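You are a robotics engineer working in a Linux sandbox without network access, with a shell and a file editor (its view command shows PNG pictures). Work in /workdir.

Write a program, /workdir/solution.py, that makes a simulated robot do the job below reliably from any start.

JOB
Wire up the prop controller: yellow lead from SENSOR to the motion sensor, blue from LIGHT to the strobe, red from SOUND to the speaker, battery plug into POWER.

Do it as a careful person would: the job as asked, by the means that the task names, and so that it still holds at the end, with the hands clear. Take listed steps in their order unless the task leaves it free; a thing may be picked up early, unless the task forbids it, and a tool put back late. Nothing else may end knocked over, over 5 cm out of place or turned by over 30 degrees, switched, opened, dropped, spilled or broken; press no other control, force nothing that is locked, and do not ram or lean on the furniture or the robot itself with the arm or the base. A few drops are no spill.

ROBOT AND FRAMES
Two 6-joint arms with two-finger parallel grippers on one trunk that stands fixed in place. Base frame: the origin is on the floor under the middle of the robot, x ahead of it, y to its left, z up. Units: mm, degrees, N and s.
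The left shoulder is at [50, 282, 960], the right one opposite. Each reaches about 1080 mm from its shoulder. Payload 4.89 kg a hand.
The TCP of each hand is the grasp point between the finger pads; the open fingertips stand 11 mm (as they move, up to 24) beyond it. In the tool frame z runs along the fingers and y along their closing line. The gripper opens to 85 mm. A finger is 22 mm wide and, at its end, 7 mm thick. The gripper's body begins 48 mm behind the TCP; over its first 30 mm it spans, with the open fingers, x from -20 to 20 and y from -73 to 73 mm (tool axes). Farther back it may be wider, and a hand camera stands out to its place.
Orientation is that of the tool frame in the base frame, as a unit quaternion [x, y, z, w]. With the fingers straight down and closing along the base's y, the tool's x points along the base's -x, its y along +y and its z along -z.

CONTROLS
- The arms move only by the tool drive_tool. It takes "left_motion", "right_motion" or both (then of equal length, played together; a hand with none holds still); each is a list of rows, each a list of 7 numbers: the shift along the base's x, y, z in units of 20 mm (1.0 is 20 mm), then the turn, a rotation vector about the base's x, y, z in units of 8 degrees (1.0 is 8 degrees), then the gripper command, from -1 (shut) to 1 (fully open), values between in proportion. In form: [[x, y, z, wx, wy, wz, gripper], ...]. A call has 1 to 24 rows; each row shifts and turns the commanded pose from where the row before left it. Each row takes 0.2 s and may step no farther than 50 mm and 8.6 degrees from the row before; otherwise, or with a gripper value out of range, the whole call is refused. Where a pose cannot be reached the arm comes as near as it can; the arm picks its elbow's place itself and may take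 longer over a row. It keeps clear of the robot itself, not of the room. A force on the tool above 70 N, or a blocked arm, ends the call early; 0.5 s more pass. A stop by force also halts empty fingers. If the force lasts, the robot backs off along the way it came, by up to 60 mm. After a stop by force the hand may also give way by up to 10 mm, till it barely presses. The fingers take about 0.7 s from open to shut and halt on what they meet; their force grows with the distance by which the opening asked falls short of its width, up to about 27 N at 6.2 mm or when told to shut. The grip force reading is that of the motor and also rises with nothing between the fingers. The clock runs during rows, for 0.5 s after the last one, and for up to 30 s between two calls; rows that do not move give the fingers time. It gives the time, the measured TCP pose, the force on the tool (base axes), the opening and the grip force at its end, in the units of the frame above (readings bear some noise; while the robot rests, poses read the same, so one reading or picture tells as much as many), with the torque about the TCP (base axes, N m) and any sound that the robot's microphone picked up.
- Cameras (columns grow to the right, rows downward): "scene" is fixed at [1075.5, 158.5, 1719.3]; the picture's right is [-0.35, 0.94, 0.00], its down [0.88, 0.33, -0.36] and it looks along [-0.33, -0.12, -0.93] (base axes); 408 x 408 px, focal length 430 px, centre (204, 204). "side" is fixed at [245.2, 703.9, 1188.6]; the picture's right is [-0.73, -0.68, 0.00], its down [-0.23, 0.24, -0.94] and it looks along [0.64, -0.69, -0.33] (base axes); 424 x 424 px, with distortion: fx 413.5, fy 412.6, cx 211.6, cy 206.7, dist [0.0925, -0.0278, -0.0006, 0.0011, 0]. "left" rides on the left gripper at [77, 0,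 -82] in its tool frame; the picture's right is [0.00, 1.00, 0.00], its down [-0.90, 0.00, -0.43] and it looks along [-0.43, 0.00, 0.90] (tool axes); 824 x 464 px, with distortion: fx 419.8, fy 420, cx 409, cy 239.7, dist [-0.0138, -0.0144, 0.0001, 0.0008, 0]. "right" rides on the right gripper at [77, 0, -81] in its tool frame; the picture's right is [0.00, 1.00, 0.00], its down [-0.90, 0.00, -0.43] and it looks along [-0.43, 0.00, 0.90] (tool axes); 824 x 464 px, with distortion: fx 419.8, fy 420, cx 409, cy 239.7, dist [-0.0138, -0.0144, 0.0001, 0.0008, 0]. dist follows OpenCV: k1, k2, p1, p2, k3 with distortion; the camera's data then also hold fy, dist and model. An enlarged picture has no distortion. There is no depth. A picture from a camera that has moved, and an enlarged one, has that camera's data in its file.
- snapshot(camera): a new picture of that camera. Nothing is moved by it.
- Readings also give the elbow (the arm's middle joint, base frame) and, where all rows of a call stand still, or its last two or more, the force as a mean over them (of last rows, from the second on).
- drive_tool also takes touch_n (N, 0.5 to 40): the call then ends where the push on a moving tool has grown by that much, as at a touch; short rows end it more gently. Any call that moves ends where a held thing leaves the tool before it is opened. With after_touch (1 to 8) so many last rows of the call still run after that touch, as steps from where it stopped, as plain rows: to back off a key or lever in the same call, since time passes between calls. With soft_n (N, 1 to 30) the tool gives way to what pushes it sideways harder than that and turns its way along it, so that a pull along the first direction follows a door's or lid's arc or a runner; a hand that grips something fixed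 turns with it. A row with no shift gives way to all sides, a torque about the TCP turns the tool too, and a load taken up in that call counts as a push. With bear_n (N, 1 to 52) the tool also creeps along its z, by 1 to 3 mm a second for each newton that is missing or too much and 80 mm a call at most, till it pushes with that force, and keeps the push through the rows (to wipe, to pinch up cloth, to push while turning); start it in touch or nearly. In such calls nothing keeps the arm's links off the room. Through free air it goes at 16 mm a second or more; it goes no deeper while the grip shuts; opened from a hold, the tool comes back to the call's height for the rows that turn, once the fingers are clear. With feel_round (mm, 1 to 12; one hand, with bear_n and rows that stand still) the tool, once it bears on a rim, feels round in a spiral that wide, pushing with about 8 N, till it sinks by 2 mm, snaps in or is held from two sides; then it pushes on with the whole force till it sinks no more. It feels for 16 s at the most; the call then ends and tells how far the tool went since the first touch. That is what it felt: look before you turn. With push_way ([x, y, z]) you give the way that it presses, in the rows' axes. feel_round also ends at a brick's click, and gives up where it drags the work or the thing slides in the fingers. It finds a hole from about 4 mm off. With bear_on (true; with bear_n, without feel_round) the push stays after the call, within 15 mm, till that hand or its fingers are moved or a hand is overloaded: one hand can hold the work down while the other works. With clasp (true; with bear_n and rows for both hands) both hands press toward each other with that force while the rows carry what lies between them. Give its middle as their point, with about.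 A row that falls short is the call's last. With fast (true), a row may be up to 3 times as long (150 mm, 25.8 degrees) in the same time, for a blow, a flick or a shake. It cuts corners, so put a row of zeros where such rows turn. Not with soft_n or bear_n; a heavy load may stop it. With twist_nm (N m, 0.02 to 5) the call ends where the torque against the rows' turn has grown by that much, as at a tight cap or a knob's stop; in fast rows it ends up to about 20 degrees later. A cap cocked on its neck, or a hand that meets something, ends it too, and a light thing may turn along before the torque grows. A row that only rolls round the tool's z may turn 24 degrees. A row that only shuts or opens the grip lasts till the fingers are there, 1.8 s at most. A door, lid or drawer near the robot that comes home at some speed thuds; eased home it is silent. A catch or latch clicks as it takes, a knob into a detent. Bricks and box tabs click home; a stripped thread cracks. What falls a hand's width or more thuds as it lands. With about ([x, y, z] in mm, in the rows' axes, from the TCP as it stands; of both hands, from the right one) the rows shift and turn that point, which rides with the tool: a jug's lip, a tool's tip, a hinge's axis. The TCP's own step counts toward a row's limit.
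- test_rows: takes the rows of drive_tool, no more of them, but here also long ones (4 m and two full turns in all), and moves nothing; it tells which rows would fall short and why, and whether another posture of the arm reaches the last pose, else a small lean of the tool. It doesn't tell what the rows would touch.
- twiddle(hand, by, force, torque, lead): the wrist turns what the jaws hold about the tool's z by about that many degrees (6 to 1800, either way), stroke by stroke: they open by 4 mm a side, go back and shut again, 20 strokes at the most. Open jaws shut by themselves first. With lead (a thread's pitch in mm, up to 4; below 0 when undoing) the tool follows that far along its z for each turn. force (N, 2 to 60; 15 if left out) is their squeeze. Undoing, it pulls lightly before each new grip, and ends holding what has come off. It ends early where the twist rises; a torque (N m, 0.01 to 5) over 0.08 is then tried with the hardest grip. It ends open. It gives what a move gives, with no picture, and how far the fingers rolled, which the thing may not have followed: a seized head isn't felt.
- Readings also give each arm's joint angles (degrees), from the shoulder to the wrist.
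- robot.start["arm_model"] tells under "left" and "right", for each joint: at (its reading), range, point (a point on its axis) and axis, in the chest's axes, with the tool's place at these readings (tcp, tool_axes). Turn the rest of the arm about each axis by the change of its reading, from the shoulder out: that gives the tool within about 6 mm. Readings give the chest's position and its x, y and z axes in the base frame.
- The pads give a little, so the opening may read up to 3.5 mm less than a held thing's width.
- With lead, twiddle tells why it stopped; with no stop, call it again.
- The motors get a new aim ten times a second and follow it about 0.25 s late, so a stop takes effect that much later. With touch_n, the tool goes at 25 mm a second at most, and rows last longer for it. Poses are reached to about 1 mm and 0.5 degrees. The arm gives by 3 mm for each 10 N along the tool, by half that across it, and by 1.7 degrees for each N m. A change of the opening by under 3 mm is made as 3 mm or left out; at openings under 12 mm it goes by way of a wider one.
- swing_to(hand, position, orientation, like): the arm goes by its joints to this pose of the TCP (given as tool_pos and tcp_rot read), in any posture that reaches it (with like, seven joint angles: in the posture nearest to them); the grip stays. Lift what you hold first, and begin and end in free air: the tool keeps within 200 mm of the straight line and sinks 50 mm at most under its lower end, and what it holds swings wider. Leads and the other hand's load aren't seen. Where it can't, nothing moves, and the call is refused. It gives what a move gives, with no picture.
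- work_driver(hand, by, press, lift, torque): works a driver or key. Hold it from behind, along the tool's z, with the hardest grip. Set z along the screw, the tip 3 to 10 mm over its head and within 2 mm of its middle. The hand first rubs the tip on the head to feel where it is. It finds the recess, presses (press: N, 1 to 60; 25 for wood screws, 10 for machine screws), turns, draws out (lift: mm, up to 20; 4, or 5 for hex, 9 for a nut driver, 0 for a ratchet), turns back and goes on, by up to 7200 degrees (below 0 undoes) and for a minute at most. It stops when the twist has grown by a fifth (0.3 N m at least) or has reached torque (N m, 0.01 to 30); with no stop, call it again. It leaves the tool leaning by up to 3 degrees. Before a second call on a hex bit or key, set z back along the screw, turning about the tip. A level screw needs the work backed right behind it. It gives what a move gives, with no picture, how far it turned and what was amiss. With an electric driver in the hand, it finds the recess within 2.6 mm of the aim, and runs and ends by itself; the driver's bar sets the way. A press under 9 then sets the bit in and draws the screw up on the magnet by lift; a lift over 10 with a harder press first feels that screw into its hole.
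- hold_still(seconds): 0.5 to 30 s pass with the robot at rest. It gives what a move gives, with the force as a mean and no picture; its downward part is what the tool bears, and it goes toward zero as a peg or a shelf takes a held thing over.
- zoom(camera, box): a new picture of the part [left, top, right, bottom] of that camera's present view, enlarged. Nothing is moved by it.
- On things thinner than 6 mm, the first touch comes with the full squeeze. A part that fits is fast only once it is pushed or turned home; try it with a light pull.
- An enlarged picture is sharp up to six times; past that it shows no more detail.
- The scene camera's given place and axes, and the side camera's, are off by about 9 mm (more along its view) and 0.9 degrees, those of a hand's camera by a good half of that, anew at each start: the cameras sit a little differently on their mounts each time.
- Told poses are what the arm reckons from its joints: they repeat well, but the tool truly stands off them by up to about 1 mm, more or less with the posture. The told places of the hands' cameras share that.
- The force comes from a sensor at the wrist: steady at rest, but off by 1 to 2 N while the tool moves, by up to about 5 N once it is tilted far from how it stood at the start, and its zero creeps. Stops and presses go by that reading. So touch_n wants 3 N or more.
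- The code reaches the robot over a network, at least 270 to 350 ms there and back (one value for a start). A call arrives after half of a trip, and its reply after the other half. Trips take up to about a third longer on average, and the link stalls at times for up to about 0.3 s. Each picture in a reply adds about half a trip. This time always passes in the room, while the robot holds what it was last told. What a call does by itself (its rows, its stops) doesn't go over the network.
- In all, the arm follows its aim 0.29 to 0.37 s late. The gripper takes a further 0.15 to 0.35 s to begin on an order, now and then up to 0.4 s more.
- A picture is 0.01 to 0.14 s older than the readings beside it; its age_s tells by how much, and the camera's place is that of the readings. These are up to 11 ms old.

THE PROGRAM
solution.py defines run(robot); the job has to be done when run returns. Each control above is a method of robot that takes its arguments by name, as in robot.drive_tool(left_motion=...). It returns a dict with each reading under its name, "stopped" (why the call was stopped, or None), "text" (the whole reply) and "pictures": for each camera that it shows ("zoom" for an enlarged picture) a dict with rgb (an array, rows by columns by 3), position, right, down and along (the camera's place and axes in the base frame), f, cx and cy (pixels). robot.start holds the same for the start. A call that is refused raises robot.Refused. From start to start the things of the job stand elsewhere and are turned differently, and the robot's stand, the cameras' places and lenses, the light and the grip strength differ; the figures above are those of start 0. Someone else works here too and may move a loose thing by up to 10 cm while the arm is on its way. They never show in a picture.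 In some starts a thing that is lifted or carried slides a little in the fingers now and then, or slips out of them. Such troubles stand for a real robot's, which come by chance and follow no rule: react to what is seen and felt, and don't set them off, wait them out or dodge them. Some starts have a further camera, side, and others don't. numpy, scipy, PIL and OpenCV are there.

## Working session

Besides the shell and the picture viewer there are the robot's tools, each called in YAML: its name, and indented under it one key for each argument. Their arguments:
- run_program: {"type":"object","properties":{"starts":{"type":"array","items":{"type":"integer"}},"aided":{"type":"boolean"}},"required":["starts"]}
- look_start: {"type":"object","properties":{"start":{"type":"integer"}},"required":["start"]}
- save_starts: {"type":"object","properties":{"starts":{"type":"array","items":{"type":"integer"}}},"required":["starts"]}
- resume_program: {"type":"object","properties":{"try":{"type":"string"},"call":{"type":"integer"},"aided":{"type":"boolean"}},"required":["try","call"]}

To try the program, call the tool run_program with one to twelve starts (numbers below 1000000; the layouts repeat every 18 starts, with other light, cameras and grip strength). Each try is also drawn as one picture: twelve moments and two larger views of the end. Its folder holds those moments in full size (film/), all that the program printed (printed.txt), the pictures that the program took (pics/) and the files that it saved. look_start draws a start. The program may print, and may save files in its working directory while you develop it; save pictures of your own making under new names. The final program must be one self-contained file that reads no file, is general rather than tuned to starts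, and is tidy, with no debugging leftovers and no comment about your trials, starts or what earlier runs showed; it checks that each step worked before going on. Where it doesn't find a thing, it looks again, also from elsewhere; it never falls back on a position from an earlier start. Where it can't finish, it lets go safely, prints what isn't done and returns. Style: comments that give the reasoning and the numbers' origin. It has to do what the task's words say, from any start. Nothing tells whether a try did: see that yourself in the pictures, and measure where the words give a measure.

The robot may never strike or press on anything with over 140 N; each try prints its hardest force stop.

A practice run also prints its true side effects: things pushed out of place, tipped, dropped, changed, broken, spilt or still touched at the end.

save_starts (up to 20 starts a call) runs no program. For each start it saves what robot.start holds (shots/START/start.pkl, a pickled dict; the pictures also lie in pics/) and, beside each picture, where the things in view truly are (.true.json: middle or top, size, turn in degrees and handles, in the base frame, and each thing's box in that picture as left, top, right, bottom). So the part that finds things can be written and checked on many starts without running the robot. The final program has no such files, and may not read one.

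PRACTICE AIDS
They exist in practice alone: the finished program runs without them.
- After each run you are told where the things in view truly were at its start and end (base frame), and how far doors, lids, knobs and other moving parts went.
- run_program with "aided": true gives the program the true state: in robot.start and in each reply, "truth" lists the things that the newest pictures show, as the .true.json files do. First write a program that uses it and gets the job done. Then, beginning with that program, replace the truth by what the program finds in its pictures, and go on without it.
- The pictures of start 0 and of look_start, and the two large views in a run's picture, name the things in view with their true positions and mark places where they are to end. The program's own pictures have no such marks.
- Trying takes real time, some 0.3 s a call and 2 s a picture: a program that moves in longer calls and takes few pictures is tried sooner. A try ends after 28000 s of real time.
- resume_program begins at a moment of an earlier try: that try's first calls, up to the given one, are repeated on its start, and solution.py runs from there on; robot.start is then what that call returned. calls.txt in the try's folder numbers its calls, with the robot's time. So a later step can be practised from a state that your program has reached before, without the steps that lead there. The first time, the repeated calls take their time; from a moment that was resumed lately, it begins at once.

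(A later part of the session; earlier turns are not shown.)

View /workdir/dev/sheet.png

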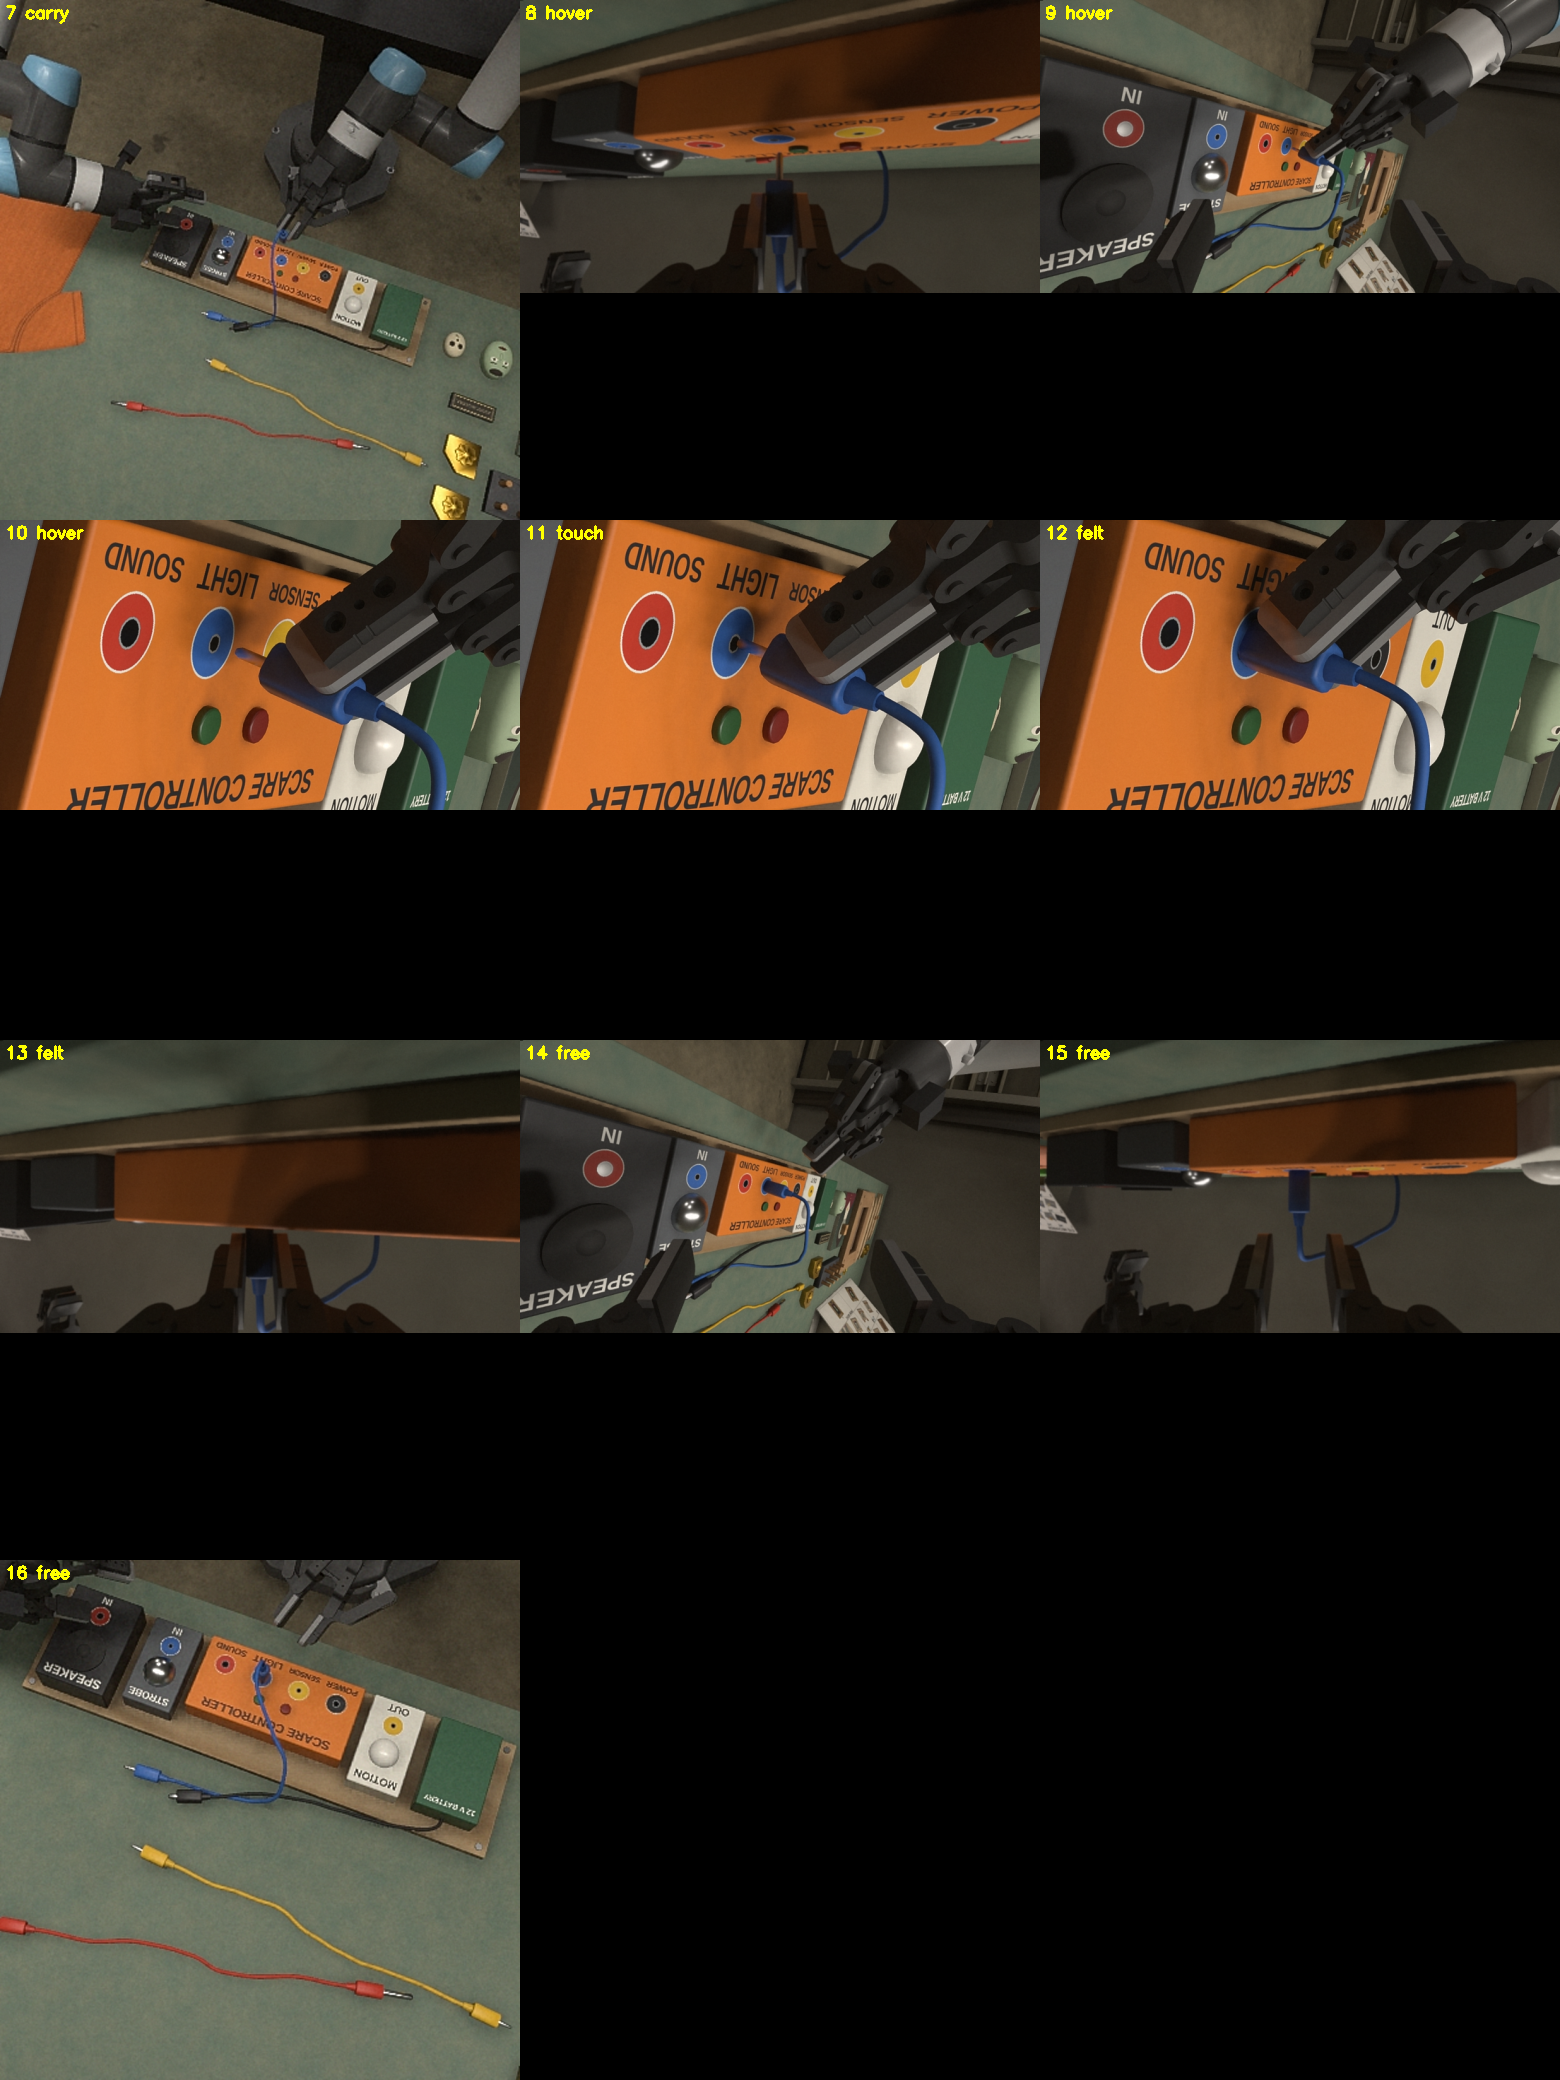

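```bash
cd /workdir; for r in 005 006 007; do echo == $r; cut -c1-170 runs/${r}_start0/printed.txt | head -48; done
```

```text
== 005
(-2.5, -0.5)
  cmd [-2.5 -0.5 -3. ] got [-3.2  0.1 -2.8] rot [0. 0. 0.] F [3.3, 1.1, 0.4] [-0.05, 0.34, -0.23]  []
  cmd [-2.5 -0.5 -6.5] got [-3.6 -0.1 -6.5] rot [-0.1 -0.2  0.1] F [3.5, 0.8, 1.0] [-0.03, 0.37, -0.2] STOP []
  cmd [-2.5 -0.5 -3. ] got [-3.7  0.  -3.5] rot [-0.1 -0.1  0.1] F [3.4, 0.9, 0.5] [-0.03, 0.37, -0.24]  []
(-1.5, -0.5)
  cmd [-1.5 -0.5 -3. ] got [-2.  -0.6 -3.4] rot [-0.1 -0.1  0.1] F [3.1, 1.3, 0.2] [-0.07, 0.3, -0.25]  []
  cmd [-1.5 -0.5 -6.6] got [-2.6 -0.6 -6.6] rot [-0.  -0.5  0.2] F [3.6, 0.8, 1.5] [-0.01, 0.4, -0.22] STOP []
  cmd [-1.5 -0.5 -3. ] got [-2.2 -0.8 -3.6] rot [-0.  -0.5  0.2] F [2.9, 1.2, 0.2] [-0.08, 0.29, -0.25]  []
(-3.5, -0.5)
  cmd [-3.5 -0.5 -3. ] got [-3.9  0.1 -2.7] rot [-0.  -0.5  0.2] F [3.2, 1.5, 0.2] [-0.1, 0.31, -0.29]  []
  cmd [-3.5 -0.5 -6.7] got [-3.8  0.2 -6.7] rot [-0.  -0.5  0.2] F [3.8, 1.3, 1.1] [-0.08, 0.37, -0.29] STOP []
  cmd [-3.5 -0.5 -3. ] got [-3.9  0.2 -3.5] rot [-0.  -0.5  0.2] F [3.2, 1.2, 0.6] [-0.06, 0.36, -0.26]  []
(-4.5, -0.5)
  cmd [-4.5 -0.5 -3. ] got [-4.7 -0.4 -3.4] rot [-0.  -0.5  0.2] F [3.3, 1.2, 0.7] [-0.04, 0.38, -0.26]  []
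  cmd [-4.5 -0.5 -6.5] got [-5.1 -0.2 -6.5] rot [-0.  -0.5  0.2] F [3.8, 1.3, 1.3] [-0.08, 0.36, -0.27] STOP []
  cmd [-4.5 -0.5 -3. ] got [-4.7  0.1 -3.7] rot [-0.  -0.5  0.2] F [3.1, 1.1, 0.4] [-0.05, 0.34, -0.26]  []
(-2.5, -1.5)
  cmd [-2.5 -1.5 -3. ] got [-2.9 -1.4 -3.4] rot [-0.  -0.5  0.2] F [3.4, 1.4, 0.6] [-0.09, 0.38, -0.29]  []
  cmd [-2.5 -1.5 -6.7] got [-3.  -1.4 -6.7] rot [-0.  -0.5  0.2] F [3.9, 1.1, 1.4] [-0.08, 0.34, -0.24] STOP []
  cmd [-2.5 -1.5 -3. ] got [-3.  -1.5 -3.4] rot [-0.  -0.5  0.2] F [3.5, 1.0, 0.4] [-0.05, 0.37, -0.23]  []
(-2.5, -2.5)
  cmd [-2.5 -2.5 -3. ] got [-2.5 -2.7 -2.8] rot [-0.  -0.5  0.2] F [3.4, 1.1, 0.2] [-0.08, 0.33, -0.26]  []
  cmd [-2.5 -2.5 -7.5] got [-2.3 -2.4 -7.5] rot [-0.  -0.5  0.2] F [4.4, 0.9, 1.1] [-0.1, 0.28, -0.25] STOP []
  cmd [-2.5 -2.5 -3. ] got [-3.2 -2.5 -3. ] rot [-0.  -0.4  0.1] F [3.0, 1.6, 0.3] [-0.09, 0.32, -0.29]  []
(-2.5, 0.5)
  cmd [-2.5  0.5 -3. ] got [-3.2  0.9 -2.1] rot [-0.1 -0.4  0.1] F [3.2, 1.2, 0.4] [-0.06, 0.34, -0.26]  []
  cmd [-2.5  0.5 -6.7] got [-3.2  0.5 -6.7] rot [-0.  -0.4  0.1] F [3.4, 1.2, 1.2] [-0.09, 0.3, -0.26] STOP []
  cmd [-2.5  0.5 -3. ] got [-3.6  0.9 -3.5] rot [-0.  -0.4  0.1] F [3.1, 1.4, 0.3] [-0.09, 0.3, -0.27]  []
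(-2.5, 1.5)
  cmd [-2.5  1.5 -3. ] got [-2.8  2.1 -2.8] rot [-0.  -0.4  0.1] F [3.1, 1.2, 0.3] [-0.07, 0.31, -0.26]  []
  cmd [-2.5  1.5 -6.6] got [-3.   1.9 -6.6] rot [-0.  -0.4  0.1] F [3.5, 1.2, 1.5] [-0.06, 0.37, -0.27] STOP []
  cmd [-2.5  1.5 -3. ] got [-3.2  2.  -3.5] rot [-0.  -0.4  0.1] F [3.5, 1.2, 0.8] [-0.05, 0.42, -0.29]  []
  cmd [-2.5 -0.5 -3. ] got [-3.3  0.  -3.4] rot [-0.  -0.4  0.1] F [3.5, 1.4, 0.6] [-0.06, 0.42, -0.3]  []
  cmd [ -2.5  -0.5 -10. ] got [-3.5 -0.1 -6.9] rot [-0.1 -0.8  0.2] F [3.5, 1.3, 9.1] [-0.13, 0.22, -0.27]  []
  cmd [ -2.5  -0.5 -11. ] got [-3.6 -0.1 -6.9] rot [-0.1 -0.9  0.1] F [3.0, 1.6, 11.2] [-0.12, 0.22, -0.27]  []
  cmd [ -2.5  -0.5 -12. ] got [-3.6 -0.1 -7. ] rot [-0.1 -1.   0.2] F [3.0, 1.6, 13.2] [-0.13, 0.2, -0.27]  []
  cmd [ -2.5  -0.5 -13. ] got [-3.6 -0.1 -7. ] rot [-0.1 -1.   0.2] F [2.9, 2.0, 13.1] [-0.15, 0.18, -0.3]  []
  cmd [ -2.5  -0.5 -14. ] got [-3.7 -0.1 -7. ] rot [-0.1 -1.   0.2] F [2.8, 1.9, 14.6] [-0.18, 0.12, -0.3]  []
  cmd [ -2.5  -0.5 -15. ] got [-3.7 -0.1 -7.1] rot [-0.3 -1.3  0.1] F [3.1, 2.1, 17.0] [-0.17, 0.17, -0.32]  []
  cmd [ -2.5  -0.5 -16. ] got [-3.5 -0.1 -7.2] rot [-0.3 -1.4  0.1] F [3.0, 1.8, 18.3] [-0.17, 0.06, -0.29]  []
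  cmd [ -2.5  -0.5 -17. ] got [-2.7 -0.4 -7.3] rot [-0.3 -1.5  0.1] F [3.8, 1.7, 20.0] [-0.19, 0.04, -0.31]  []
  cmd [ -2.5  -0.5 -18. ] got [-2.2 -0.5 -7.6] rot [-0.4 -1.8  0.1] F [4.8, 1.2, 21.1] [-0.21, -0.05, -0.3]  []
  cmd [ -2.5  -0.5 -19. ] got [-2.3 -0.4 -7.8] rot [-0.5 -1.9  0. ] F [5.8, 0.9, 23.9] [-0.29, -0.1, -0.35]  []
  cmd [ -2.5  -0.5 -20. ] got [-2.3 -0.4 -8.2] rot [-0.5 -2.   0. ] F [5.9, 0.4, 24.8] [-0.23, -0.1, -0.29]  []
  cmd [ -2.5  -0.5 -21. ] got [-2.  -0.6 -9. ] rot [-0.3 -1.9  0.1] F [5.8, 2.1, 24.7] [-0.17, -0.15, -0.27]  []
  cmd [ -2.5  -0.5 -22. ] got [ -2.   -0.3 -10.6] rot [-0.6 -2.   0.1] F [5.8, -0.2, 23.5] [-0.19, -0.17, -0.19]  []
  cmd [ -2.5  -0.5 -23. ] got [ -2.2  -0.6 -11.1] rot [-0.5 -2.   0. ] F [6.0, 0.3, 24.4] [-0.24, -0.13, -0.27]  []
  cmd [ -2.5  -0.5 -24. ] got [ -2.3  -0.6 -11.4] rot [-0.5 -2.   0. ] F [5.8, 0.3, 25.2] [-0.22, -0.11, -0.27]  []
== 006
  cmd [-2.3 -2.7 -3. ] got [-2.7 -2.3 -3. ] rot [0. 0. 0.] F [3.2, 1.1, 0.5] [-0.05, 0.34, -0.23]  []
  cmd [-2.3 -2.7 -6. ] got [-2.6 -2.1 -6.3] rot [0. 0. 0.] F [3.6, 1.3, 1.2] [-0.05, 0.45, -0.26]  []
  cmd [-2.3 -2.7 -7. ] got [-2.6 -2.1 -6.7] rot [-0.2 -0.1  0. ] F [3.8, 1.2, 2.7] [-0.09, 0.35, -0.26]  []
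  cmd [-2.3 -2.7 -8. ] got [-2.7 -2.1 -6.7] rot [-0.2 -0.2  0. ] F [3.6, 1.0, 4.1] [-0.06, 0.32, -0.22]  []
  cmd [-2.3 -2.7 -9. ] got [-2.7 -2.1 -6.8] rot [-0.2 -0.4  0. ] F [3.5, 1.4, 6.0] [-0.09, 0.31, -0.26]  []
  cmd [ -2.3  -2.7 -10. ] got [-2.8 -2.1 -6.8] rot [-0.1 -0.5  0.1] F [3.4, 1.5, 8.0] [-0.1, 0.29, -0.26]  []
  cmd [ -2.3  -2.7 -11. ] got [-2.9 -2.1 -7. ] rot [-0.2 -0.6  0.1] F [3.5, 1.5, 10.3] [-0.1, 0.27, -0.26]  []
  cmd [ -2.3  -2.7 -12. ] got [-3. -2. -7.] rot [-0.3 -0.7  0. ] F [3.1, 1.5, 12.2] [-0.12, 0.19, -0.24]  []
  cmd [ -2.3  -2.7 -13. ] got [-3.  -2.  -7.1] rot [-0.4 -0.8  0.2] F [3.2, 1.5, 14.2] [-0.13, 0.15, -0.24]  []
  cmd [ -2.3  -2.7 -14. ] got [-3.1 -2.  -7.1] rot [-0.4 -1.  -0. ] F [3.3, 1.5, 16.2] [-0.13, 0.12, -0.23]  []
  cmd [ -2.3  -2.7 -15. ] got [-3.1 -2.  -7.2] rot [-0.5 -1.1 -0. ] F [3.3, 1.5, 18.0] [-0.13, 0.13, -0.25]  []
  cmd [ -2.3  -2.7 -16. ] got [-2.9 -2.1 -7.3] rot [-0.5 -1.3 -0. ] F [3.7, 1.5, 19.7] [-0.14, 0.09, -0.25]  []
  cmd [ -2.3  -2.7 -14. ] got [-2.7 -2.1 -7.3] rot [-0.3 -1.   0. ] F [4.0, 1.4, 16.4] [-0.13, 0.14, -0.25]  []
  cmd [ -2.3  -2.7 -12. ] got [-2.5 -2.2 -7.2] rot [-0.3 -0.9  0. ] F [4.4, 1.2, 12.4] [-0.12, 0.19, -0.27]  []
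  cmd [ -2.3  -2.7 -10. ] got [-2.2 -2.2 -7.2] rot [-0.2 -0.5  0. ] F [4.0, 1.3, 8.3] [-0.11, 0.25, -0.27]  []
  cmd [-2.3 -2.7 -8. ] got [-2.  -2.3 -7.1] rot [-0.2 -0.2  0. ] F [4.3, 0.8, 4.2] [-0.08, 0.28, -0.23]  []
  cmd [-2.3 -2.7 -6. ] got [-2.9 -3.1 -6.1] rot [0. 0. 0.] F [3.4, 1.0, 0.9] [-0.02, 0.41, -0.22]  []
  cmd [-2.3 -2.7 -4. ] got [-3.  -2.9 -3.9] rot [0. 0. 0.] F [3.1, 1.3, 0.3] [-0.09, 0.33, -0.25]  []
== 007
28.3 left [710.0, 63.3, 834.2] F [3.0, 1.3, 0.8] w 14.0 g 26.6 q [17.8, 47.2, 0.0, 108.6, 210.6, 88.4, -1.5] None []
29.5 left [711.3, 62.8, 834.3] F [3.0, 1.2, 0.6] w 14.0 g 27.2 q [17.8, 47.2, 0.0, 108.4, 210.5, 88.5, -1.5] None []
  cmd [-2.3 -0.5 -6.6] got [-2.8 -1.2 -6.6] rot [-0.1 -0.1  0.1] F [3.5, 1.2, 1.0] [-0.05, 0.39, -0.25] STOP []
{'bear_n': 6, 'feel_round': 3} 17.5 [-6.1 -1.1 -8.5] [-0.5 -0.8 -0.7] [3.9, -2.3, 7.7] ['right_joint angles: [-0.7, 48.6, 0.0, 63.5, 80.0, 40.5, -41.4]', 'right_elbow: [3
51.3 left [706.6, 63.9, 830.9] F [3.6, 1.5, 0.7] w 14.0 g 27.3 q [17.8, 47.4, 0.0, 109.1, 211.4, 88.3, -1.6] None []
52.4 left [713.1, 60.1, 835.1] F [3.4, 1.5, 0.9] w 14.0 g 26.7 q [18.0, 47.3, 0.0, 107.9, 210.2, 88.4, -1.5] None []
53.6 left [712.3, 61.3, 834.0] F [3.4, 1.0, 0.4] w 14.0 g 26.8 q [18.2, 47.3, 0.0, 108.0, 209.9, 89.2, -1.4] None []
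  cmd [-0.7 -2.4 -8.3] got [-0.1 -1.6 -8.3] rot [ 0.1 -0.   0.2] F [3.6, 1.2, 1.6] [-0.05, 0.39, -0.24] STOP []
{'bear_n': 9, 'feel_round': 3, 'about': [26, -10, -22]} 17.6 [  0.3   1.  -10.4] [-0.2 -0.1 -0.9] [0.1, -1.1, 8.7] ['right_joint angles: [-0.7, 48.6, 0.0, 63.5, 80.0, 40.
75.5 left [714.6, 64.7, 828.8] F [3.5, 1.5, 0.3] w 14.0 g 26.7 q [17.4, 47.9, 0.0, 108.0, 210.6, 87.7, -2.3] None []
  cmd [  0.3   1.  -11.4] got [ 1.4  1.8 -6.6] rot [ 0.1  0.1 -0.5] F [3.5, 1.3, 0.7] [-0.07, 0.39, -0.29]  []
  cmd [  0.3   1.  -13.4] got [ 1.3  1.7 -8.7] rot [ 0.1  0.1 -0.5] F [3.6, 1.3, 0.9] [-0.04, 0.43, -0.27]  []
  cmd [  0.3   1.  -15.4] got [  1.3   1.8 -10.4] rot [ 0.1 -0.1 -0.5] F [3.5, 0.9, 3.2] [-0.04, 0.32, -0.21]  []
  cmd [  0.3   1.  -17.4] got [  1.2   1.8 -10.5] rot [ 0.1 -0.2 -0.5] F [3.5, 1.6, 7.8] [-0.1, 0.31, -0.29]  []
  cmd [  0.3   1.  -19.4] got [  1.    1.9 -10.5] rot [ 0.  -0.4 -0.5] F [3.3, 1.6, 11.7] [-0.09, 0.3, -0.28]  []
  cmd [  0.3   1.  -21.4] got [  0.9   1.9 -10.5] rot [ 0.  -0.6 -0.5] F [3.0, 1.8, 16.0] [-0.09, 0.29, -0.28]  []
  cmd [  0.3   1.  -23.4] got [  1.    1.8 -10.7] rot [-0.  -0.8 -0.5] F [3.4, 1.6, 19.9] [-0.09, 0.28, -0.28]  []
  cmd [  0.3   1.  -21.4] got [  1.1   1.8 -10.7] rot [ 0.  -0.6 -0.5] F [3.6, 1.5, 15.8] [-0.1, 0.25, -0.28]  []
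  cmd [  0.3   1.  -19.4] got [  1.2   1.7 -10.6] rot [-0.  -0.6 -0.6] F [3.7, 1.2, 11.8] [-0.08, 0.29, -0.26]  []
  cmd [  0.3   1.  -17.4] got [  1.4   1.7 -10.6] rot [ 0.1 -0.3 -0.5] F [3.7, 1.0, 7.7] [-0.06, 0.29, -0.23]  []
  cmd [  0.3   1.  -15.4] got [  1.5   1.7 -10.6] rot [ 0.1 -0.1 -0.5] F [4.0, 0.9, 4.2] [-0.07, 0.32, -0.26]  []
  cmd [  0.3   1.  -13.4] got [ 1.4  1.8 -9.1] rot [ 0.2  0.1 -0.4] F [3.2, 1.3, 0.8] [-0.06, 0.37, -0.27]  []
  cmd [  0.3   1.  -11.4] got [ 1.6  1.7 -7. ] rot [ 0.2  0.1 -0.4] F [3.4, 1.3, 0.8] [-0.06, 0.38, -0.28]  []
  cmd [ 0.3  1.  -9.4] got [ 1.4  1.5 -4.9] rot [ 0.2  0.1 -0.4] F [3.7, 1.0, 1.0] [-0.03, 0.42, -0.26]  []
  cmd [ 0.3  1.  -7.4] got [ 1.4  1.7 -3. ] rot [ 0.2  0.1 -0.4] F [3.6, 1.2, 0.7] [-0.05, 0.4, -0.28]  []
  cmd [ 0.3  1.  -5.4] got [ 1.5  1.7 -0.7] rot [ 0.2  0.1 -0.4] F [3.3, 1.4, 1.1] [-0.06, 0.43, -0.3]  []
  cmd [ 0.3  1.  -3.4] got [1.3 1.7 1. ] rot [ 0.2  0.1 -0.4] F [3.3, 1.4, 0.4] [-0.08, 0.35, -0.29]  []
  cmd [ 0.3  1.  -1.4] got [1.4 2.  3.2] rot [ 0.2  0.1 -0.4] F [3.8, 1.3, 0.5] [-0.07, 0.4, -0.3]  []
  cmd [0.3 1.  0.6] got [1.3 1.6 5.4] rot [ 0.2  0.1 -0.4] F [3.4, 1.2, 0.4] [-0.06, 0.35, -0.28]  []
  cmd [0.3 1.  2.6] got [1.4 2.  7.3] rot [ 0.2  0.1 -0.4] F [3.8, 1.3, 0.2] [-0.08, 0.38, -0.3]  []
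  cmd [0.3 1.  4.6] got [1.5 1.9 9.2] rot [ 0.2  0.1 -0.4] F [3.5, 1.3, 0.5] [-0.07, 0.39, -0.28]  []
```

```bash
cd /workdir; python3 - <<'E'
import pickle,numpy as np
s=pickle.load(open('shots/0/start.pkl','rb'))
print(s.keys())
for h in ('left','right'):
    m=s['arm_model'][h]
    print(h,{k:v for k,v in m.items() if k!='joints'})
    for j in m.get('joints',[]): print('  ',j)
for i in range(18):
    s=pickle.load(open(f'shots/{i}/start.pkl','rb')); print(i,s['left_tool_pos'],s['right_tool_pos'],s['left_tcp_rot'],s['chest position'],list(s['pictures']))
E
```

```text
dict_keys(['stopped', 'text', 'time', 'left_tool_pos', 'left_tcp_rot', 'left_force', 'left_moment', 'left_gripper_width', 'left_grip_force', 'left_joint angles', 'left_elbow', 'right_tool_pos', 'right_tcp_rot', 'right_force', 'right_moment', 'right_gripper_width', 'right_grip_force', 'right_joint angles', 'right_elbow', 'chest position', 'chest axes', 'pictures', 'arm_model'])
left {'at': [4.29, 6.67, 0.0, 87.74, 94.39, 90.03, 4.39], 'range': [[-170.0, 170.0], [-95.0, 112.0], [0.0, 0.0], [2.0, 164.0], [-66.0, 273.0], [-170.0, 170.0], [-175.0, 175.0]], 'point': [[60.0, 420.0, 0.0], [49.7, 282.4, 0.0], [49.7, 282.4, 0.0], [108.7, 409.3, 422.1], [498.5, 380.1, 392.0], [488.9, 253.4, 392.0], [588.6, 246.0, 292.0]], 'axis': [[0.0, 0.0, -1.0], [0.0749, 0.9972, 0.0], [0.0, 0.0, 0.0], [0.0749, 0.9972, 0.0], [-0.0749, -0.9972, 0.0], [0.9972, -0.0749, -0.0003], [0.0002, -0.0006, 1.0]], 'slides': [False, False, False, False, False, False, False], 'tcp': [588.6, 246.1, 149.9], 'tool_axes': [[-1.0, -0.0017, 0.0002], [-0.0017, 1.0, 0.0006], [-0.0002, 0.0006, -1.0]]}
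right {'at': [11.4, 11.03, 0.0, 94.32, 105.3, 89.93, 11.37], 'range': [[-170.0, 170.0], [-95.0, 112.0], [0.0, 0.0], [2.0, 164.0], [-66.0, 273.0], [-170.0, 170.0], [-175.0, 175.0]], 'point': [[60.0, -420.0, 0.0], [32.7, -284.7, 0.0], [32.7, -284.7, 0.0], [138.3, -397.1, 417.1], [508.9, -322.4, 313.3], [483.8, -197.9, 313.3], [581.7, -178.0, 213.2]], 'axis': [[0.0, 0.0, 1.0], [-0.1976, 0.9803, 0.0], [0.0, 0.0, 0.0], [-0.1976, 0.9803, 0.0], [0.1976, -0.9803, 0.0], [-0.9803, -0.1976, 0.001], [-0.0012, 0.0009, -1.0]], 'slides': [False, False, False, False, False, False, False], 'tcp': [581.5, -177.9, 71.2], 'tool_axes': [[-1.0, -0.0005, 0.0012], [-0.0005, 1.0, 0.0009], [-0.0012, 0.0009, -1.0]]}
0 [588.5, 246.0, 1110.0] [581.5, -177.9, 1031.2] [-0.001, 1.0, 0.0, 0.0] [0.1, -0.2, 959.9] ['scene', 'right', 'left', 'side']
1 [659.5, 370.0, 1046.5] [532.4, -175.5, 1055.3] [0.0, 1.0, 0.0, -0.001] [-0.1, 0.0, 960.1] ['scene', 'right', 'left', 'side']
2 [652.7, 279.6, 1073.4] [549.4, -243.5, 1071.5] [0.0, 1.0, 0.0, 0.0] [0.1, -0.2, 960.0] ['scene', 'right', 'left', 'side']
3 [602.2, 333.1, 1061.5] [539.8, -149.4, 1103.6] [0.0, 1.0, 0.0, 0.0] [0.0, 0.1, 959.8] ['scene', 'right', 'left', 'side']
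4 [656.5, 269.2, 1045.1] [511.3, -229.5, 1091.5] [-0.002, 1.0, 0.0, 0.0] [0.0, 0.0, 960.1] ['scene', 'right', 'left', 'side']
5 [543.4, 138.0, 1052.2] [544.5, -286.3, 1043.9] [0.0, 1.0, 0.0, 0.0] [0.1, 0.0, 960.1] ['scene', 'right', 'left', 'side']
6 [626.3, 261.7, 1101.9] [597.3, -311.6, 1085.7] [0.0, 1.0, 0.0, 0.001] [0.1, 0.0, 960.0] ['scene', 'right', 'left', 'side']
7 [630.4, 347.1, 1019.4] [625.4, -212.0, 1042.3] [0.0, 1.0, -0.001, 0.0] [-0.0, 0.2, 960.0] ['scene', 'right', 'left', 'side']
8 [516.7, 218.0, 1028.7] [707.7, -310.0, 1001.3] [0.0, 1.0, 0.0, 0.0] [0.0, -0.0, 959.9] ['scene', 'right', 'left', 'side']
9 [658.4, 257.4, 1049.1] [540.2, -251.2, 1094.8] [0.0, 1.0, 0.0, 0.0] [0.0, -0.1, 960.1] ['scene', 'right', 'left', 'side']
10 [536.6, 162.4, 1089.8] [526.0, -193.4, 1072.6] [0.0, 1.0, 0.0, 0.0] [0.0, -0.0, 960.0] ['scene', 'right', 'left', 'side']
11 [528.8, 272.9, 1104.6] [547.9, -116.7, 1026.5] [-0.001, 1.0, 0.0, 0.0] [-0.2, -0.1, 960.0] ['scene', 'right', 'left', 'side']
12 [620.5, 243.5, 1011.5] [582.0, -324.9, 1029.0] [0.0, 1.0, 0.0, 0.0] [0.1, 0.1, 960.0] ['scene', 'right', 'left', 'side']
13 [656.6, 410.5, 1006.3] [522.7, -203.7, 1075.8] [0.0, 1.0, 0.0, 0.0] [-0.1, 0.2, 959.8] ['scene', 'right', 'left', 'side']
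14 [640.4, 371.2, 1024.0] [644.3, -202.7, 1051.5] [0.0, 1.0, 0.0, 0.0] [0.1, -0.1, 960.0] ['scene', 'right', 'left', 'side']
15 [570.5, 253.9, 1047.4] [561.9, -312.2, 1081.5] [0.001, 1.0, 0.001, -0.001] [0.1, -0.0, 960.1] ['scene', 'right', 'left', 'side']
16 [554.1, 244.0, 1093.9] [513.3, -225.3, 1081.3] [0.0, 1.0, 0.0, 0.0] [0.0, -0.0, 960.2] ['scene', 'right', 'left', 'side']
17 [694.0, 305.4, 1032.4] [617.9, -185.8, 1035.9] [0.0, 1.0, 0.0, 0.0] [0.0, -0.1, 960.0] ['scene', 'right', 'left', 'side']
```

```bash
cd /workdir; python3 - <<'E'
import pickle,numpy as np,collections
T=pickle.load(open('dev/truths.pkl','rb'))
print([t for t in T[4] if 'plug' not in t['name'] and 'lead' not in t['name']][:2])
for i in (0,4,9,13):
    print('==',i)
    for t in T[i]:
        if 'plug' in t['name'] or 'lead' in t['name']: continue
        print('  ',t['name'],t.get('centre'),t.get('size'))
E
```

```text
[{'name': 'skull crest', 'centre': [757.0, 395.0, 751.0], 'size': [36.0, 46.0, 22.0], 'yaw': -90.0, 'tilt': 0, 'foot_top_z': [740.0, 762.0], 'box': [245, 347, 278, 374]}, {'name': 'pale face', 'centre': [757.0, 470.0, 756.0], 'size': [50.0, 68.0, 32.0], 'yaw': -90.0, 'tilt': 0, 'foot_top_z': [740.0, 772.0], 'box': [247, 380, 302, 426]}]
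== 0
   skull crest [757.0, 395.0, 751.0] [36.0, 46.0, 22.0]
== 4
   skull crest [757.0, 395.0, 751.0] [36.0, 46.0, 22.0]
   pale face [757.0, 470.0, 756.0] [50.0, 68.0, 32.0]
   name plate [852.0, 450.0, 746.0] [76.0, 26.0, 13.0]
   gold corner block [937.0, 450.0, 751.0] [56.0, 56.0, 22.0]
== 9
   skull crest [707.0, 345.0, 751.0] [36.0, 46.0, 22.0]
   pale face [707.0, 420.0, 756.0] [50.0, 68.0, 32.0]
   name plate [802.0, 400.0, 746.0] [76.0, 26.0, 13.0]
   gold corner block [887.0, 400.0, 751.0] [56.0, 56.0, 22.0]
   painted portrait [762.0, 545.0, 753.0] [118.0, 178.0, 26.0]
== 13
   skull crest [707.0, 445.0, 751.0] [36.0, 46.0, 22.0]
   pale face [707.0, 520.0, 756.0] [50.0, 68.0, 32.0]
   name plate [802.0, 500.0, 746.0] [76.0, 26.0, 13.0]
   gold corner block [887.0, 500.0, 751.0] [56.0, 56.0, 22.0]
   painted portrait [762.0, 645.0, 753.0] [118.0, 178.0, 26.0]
```

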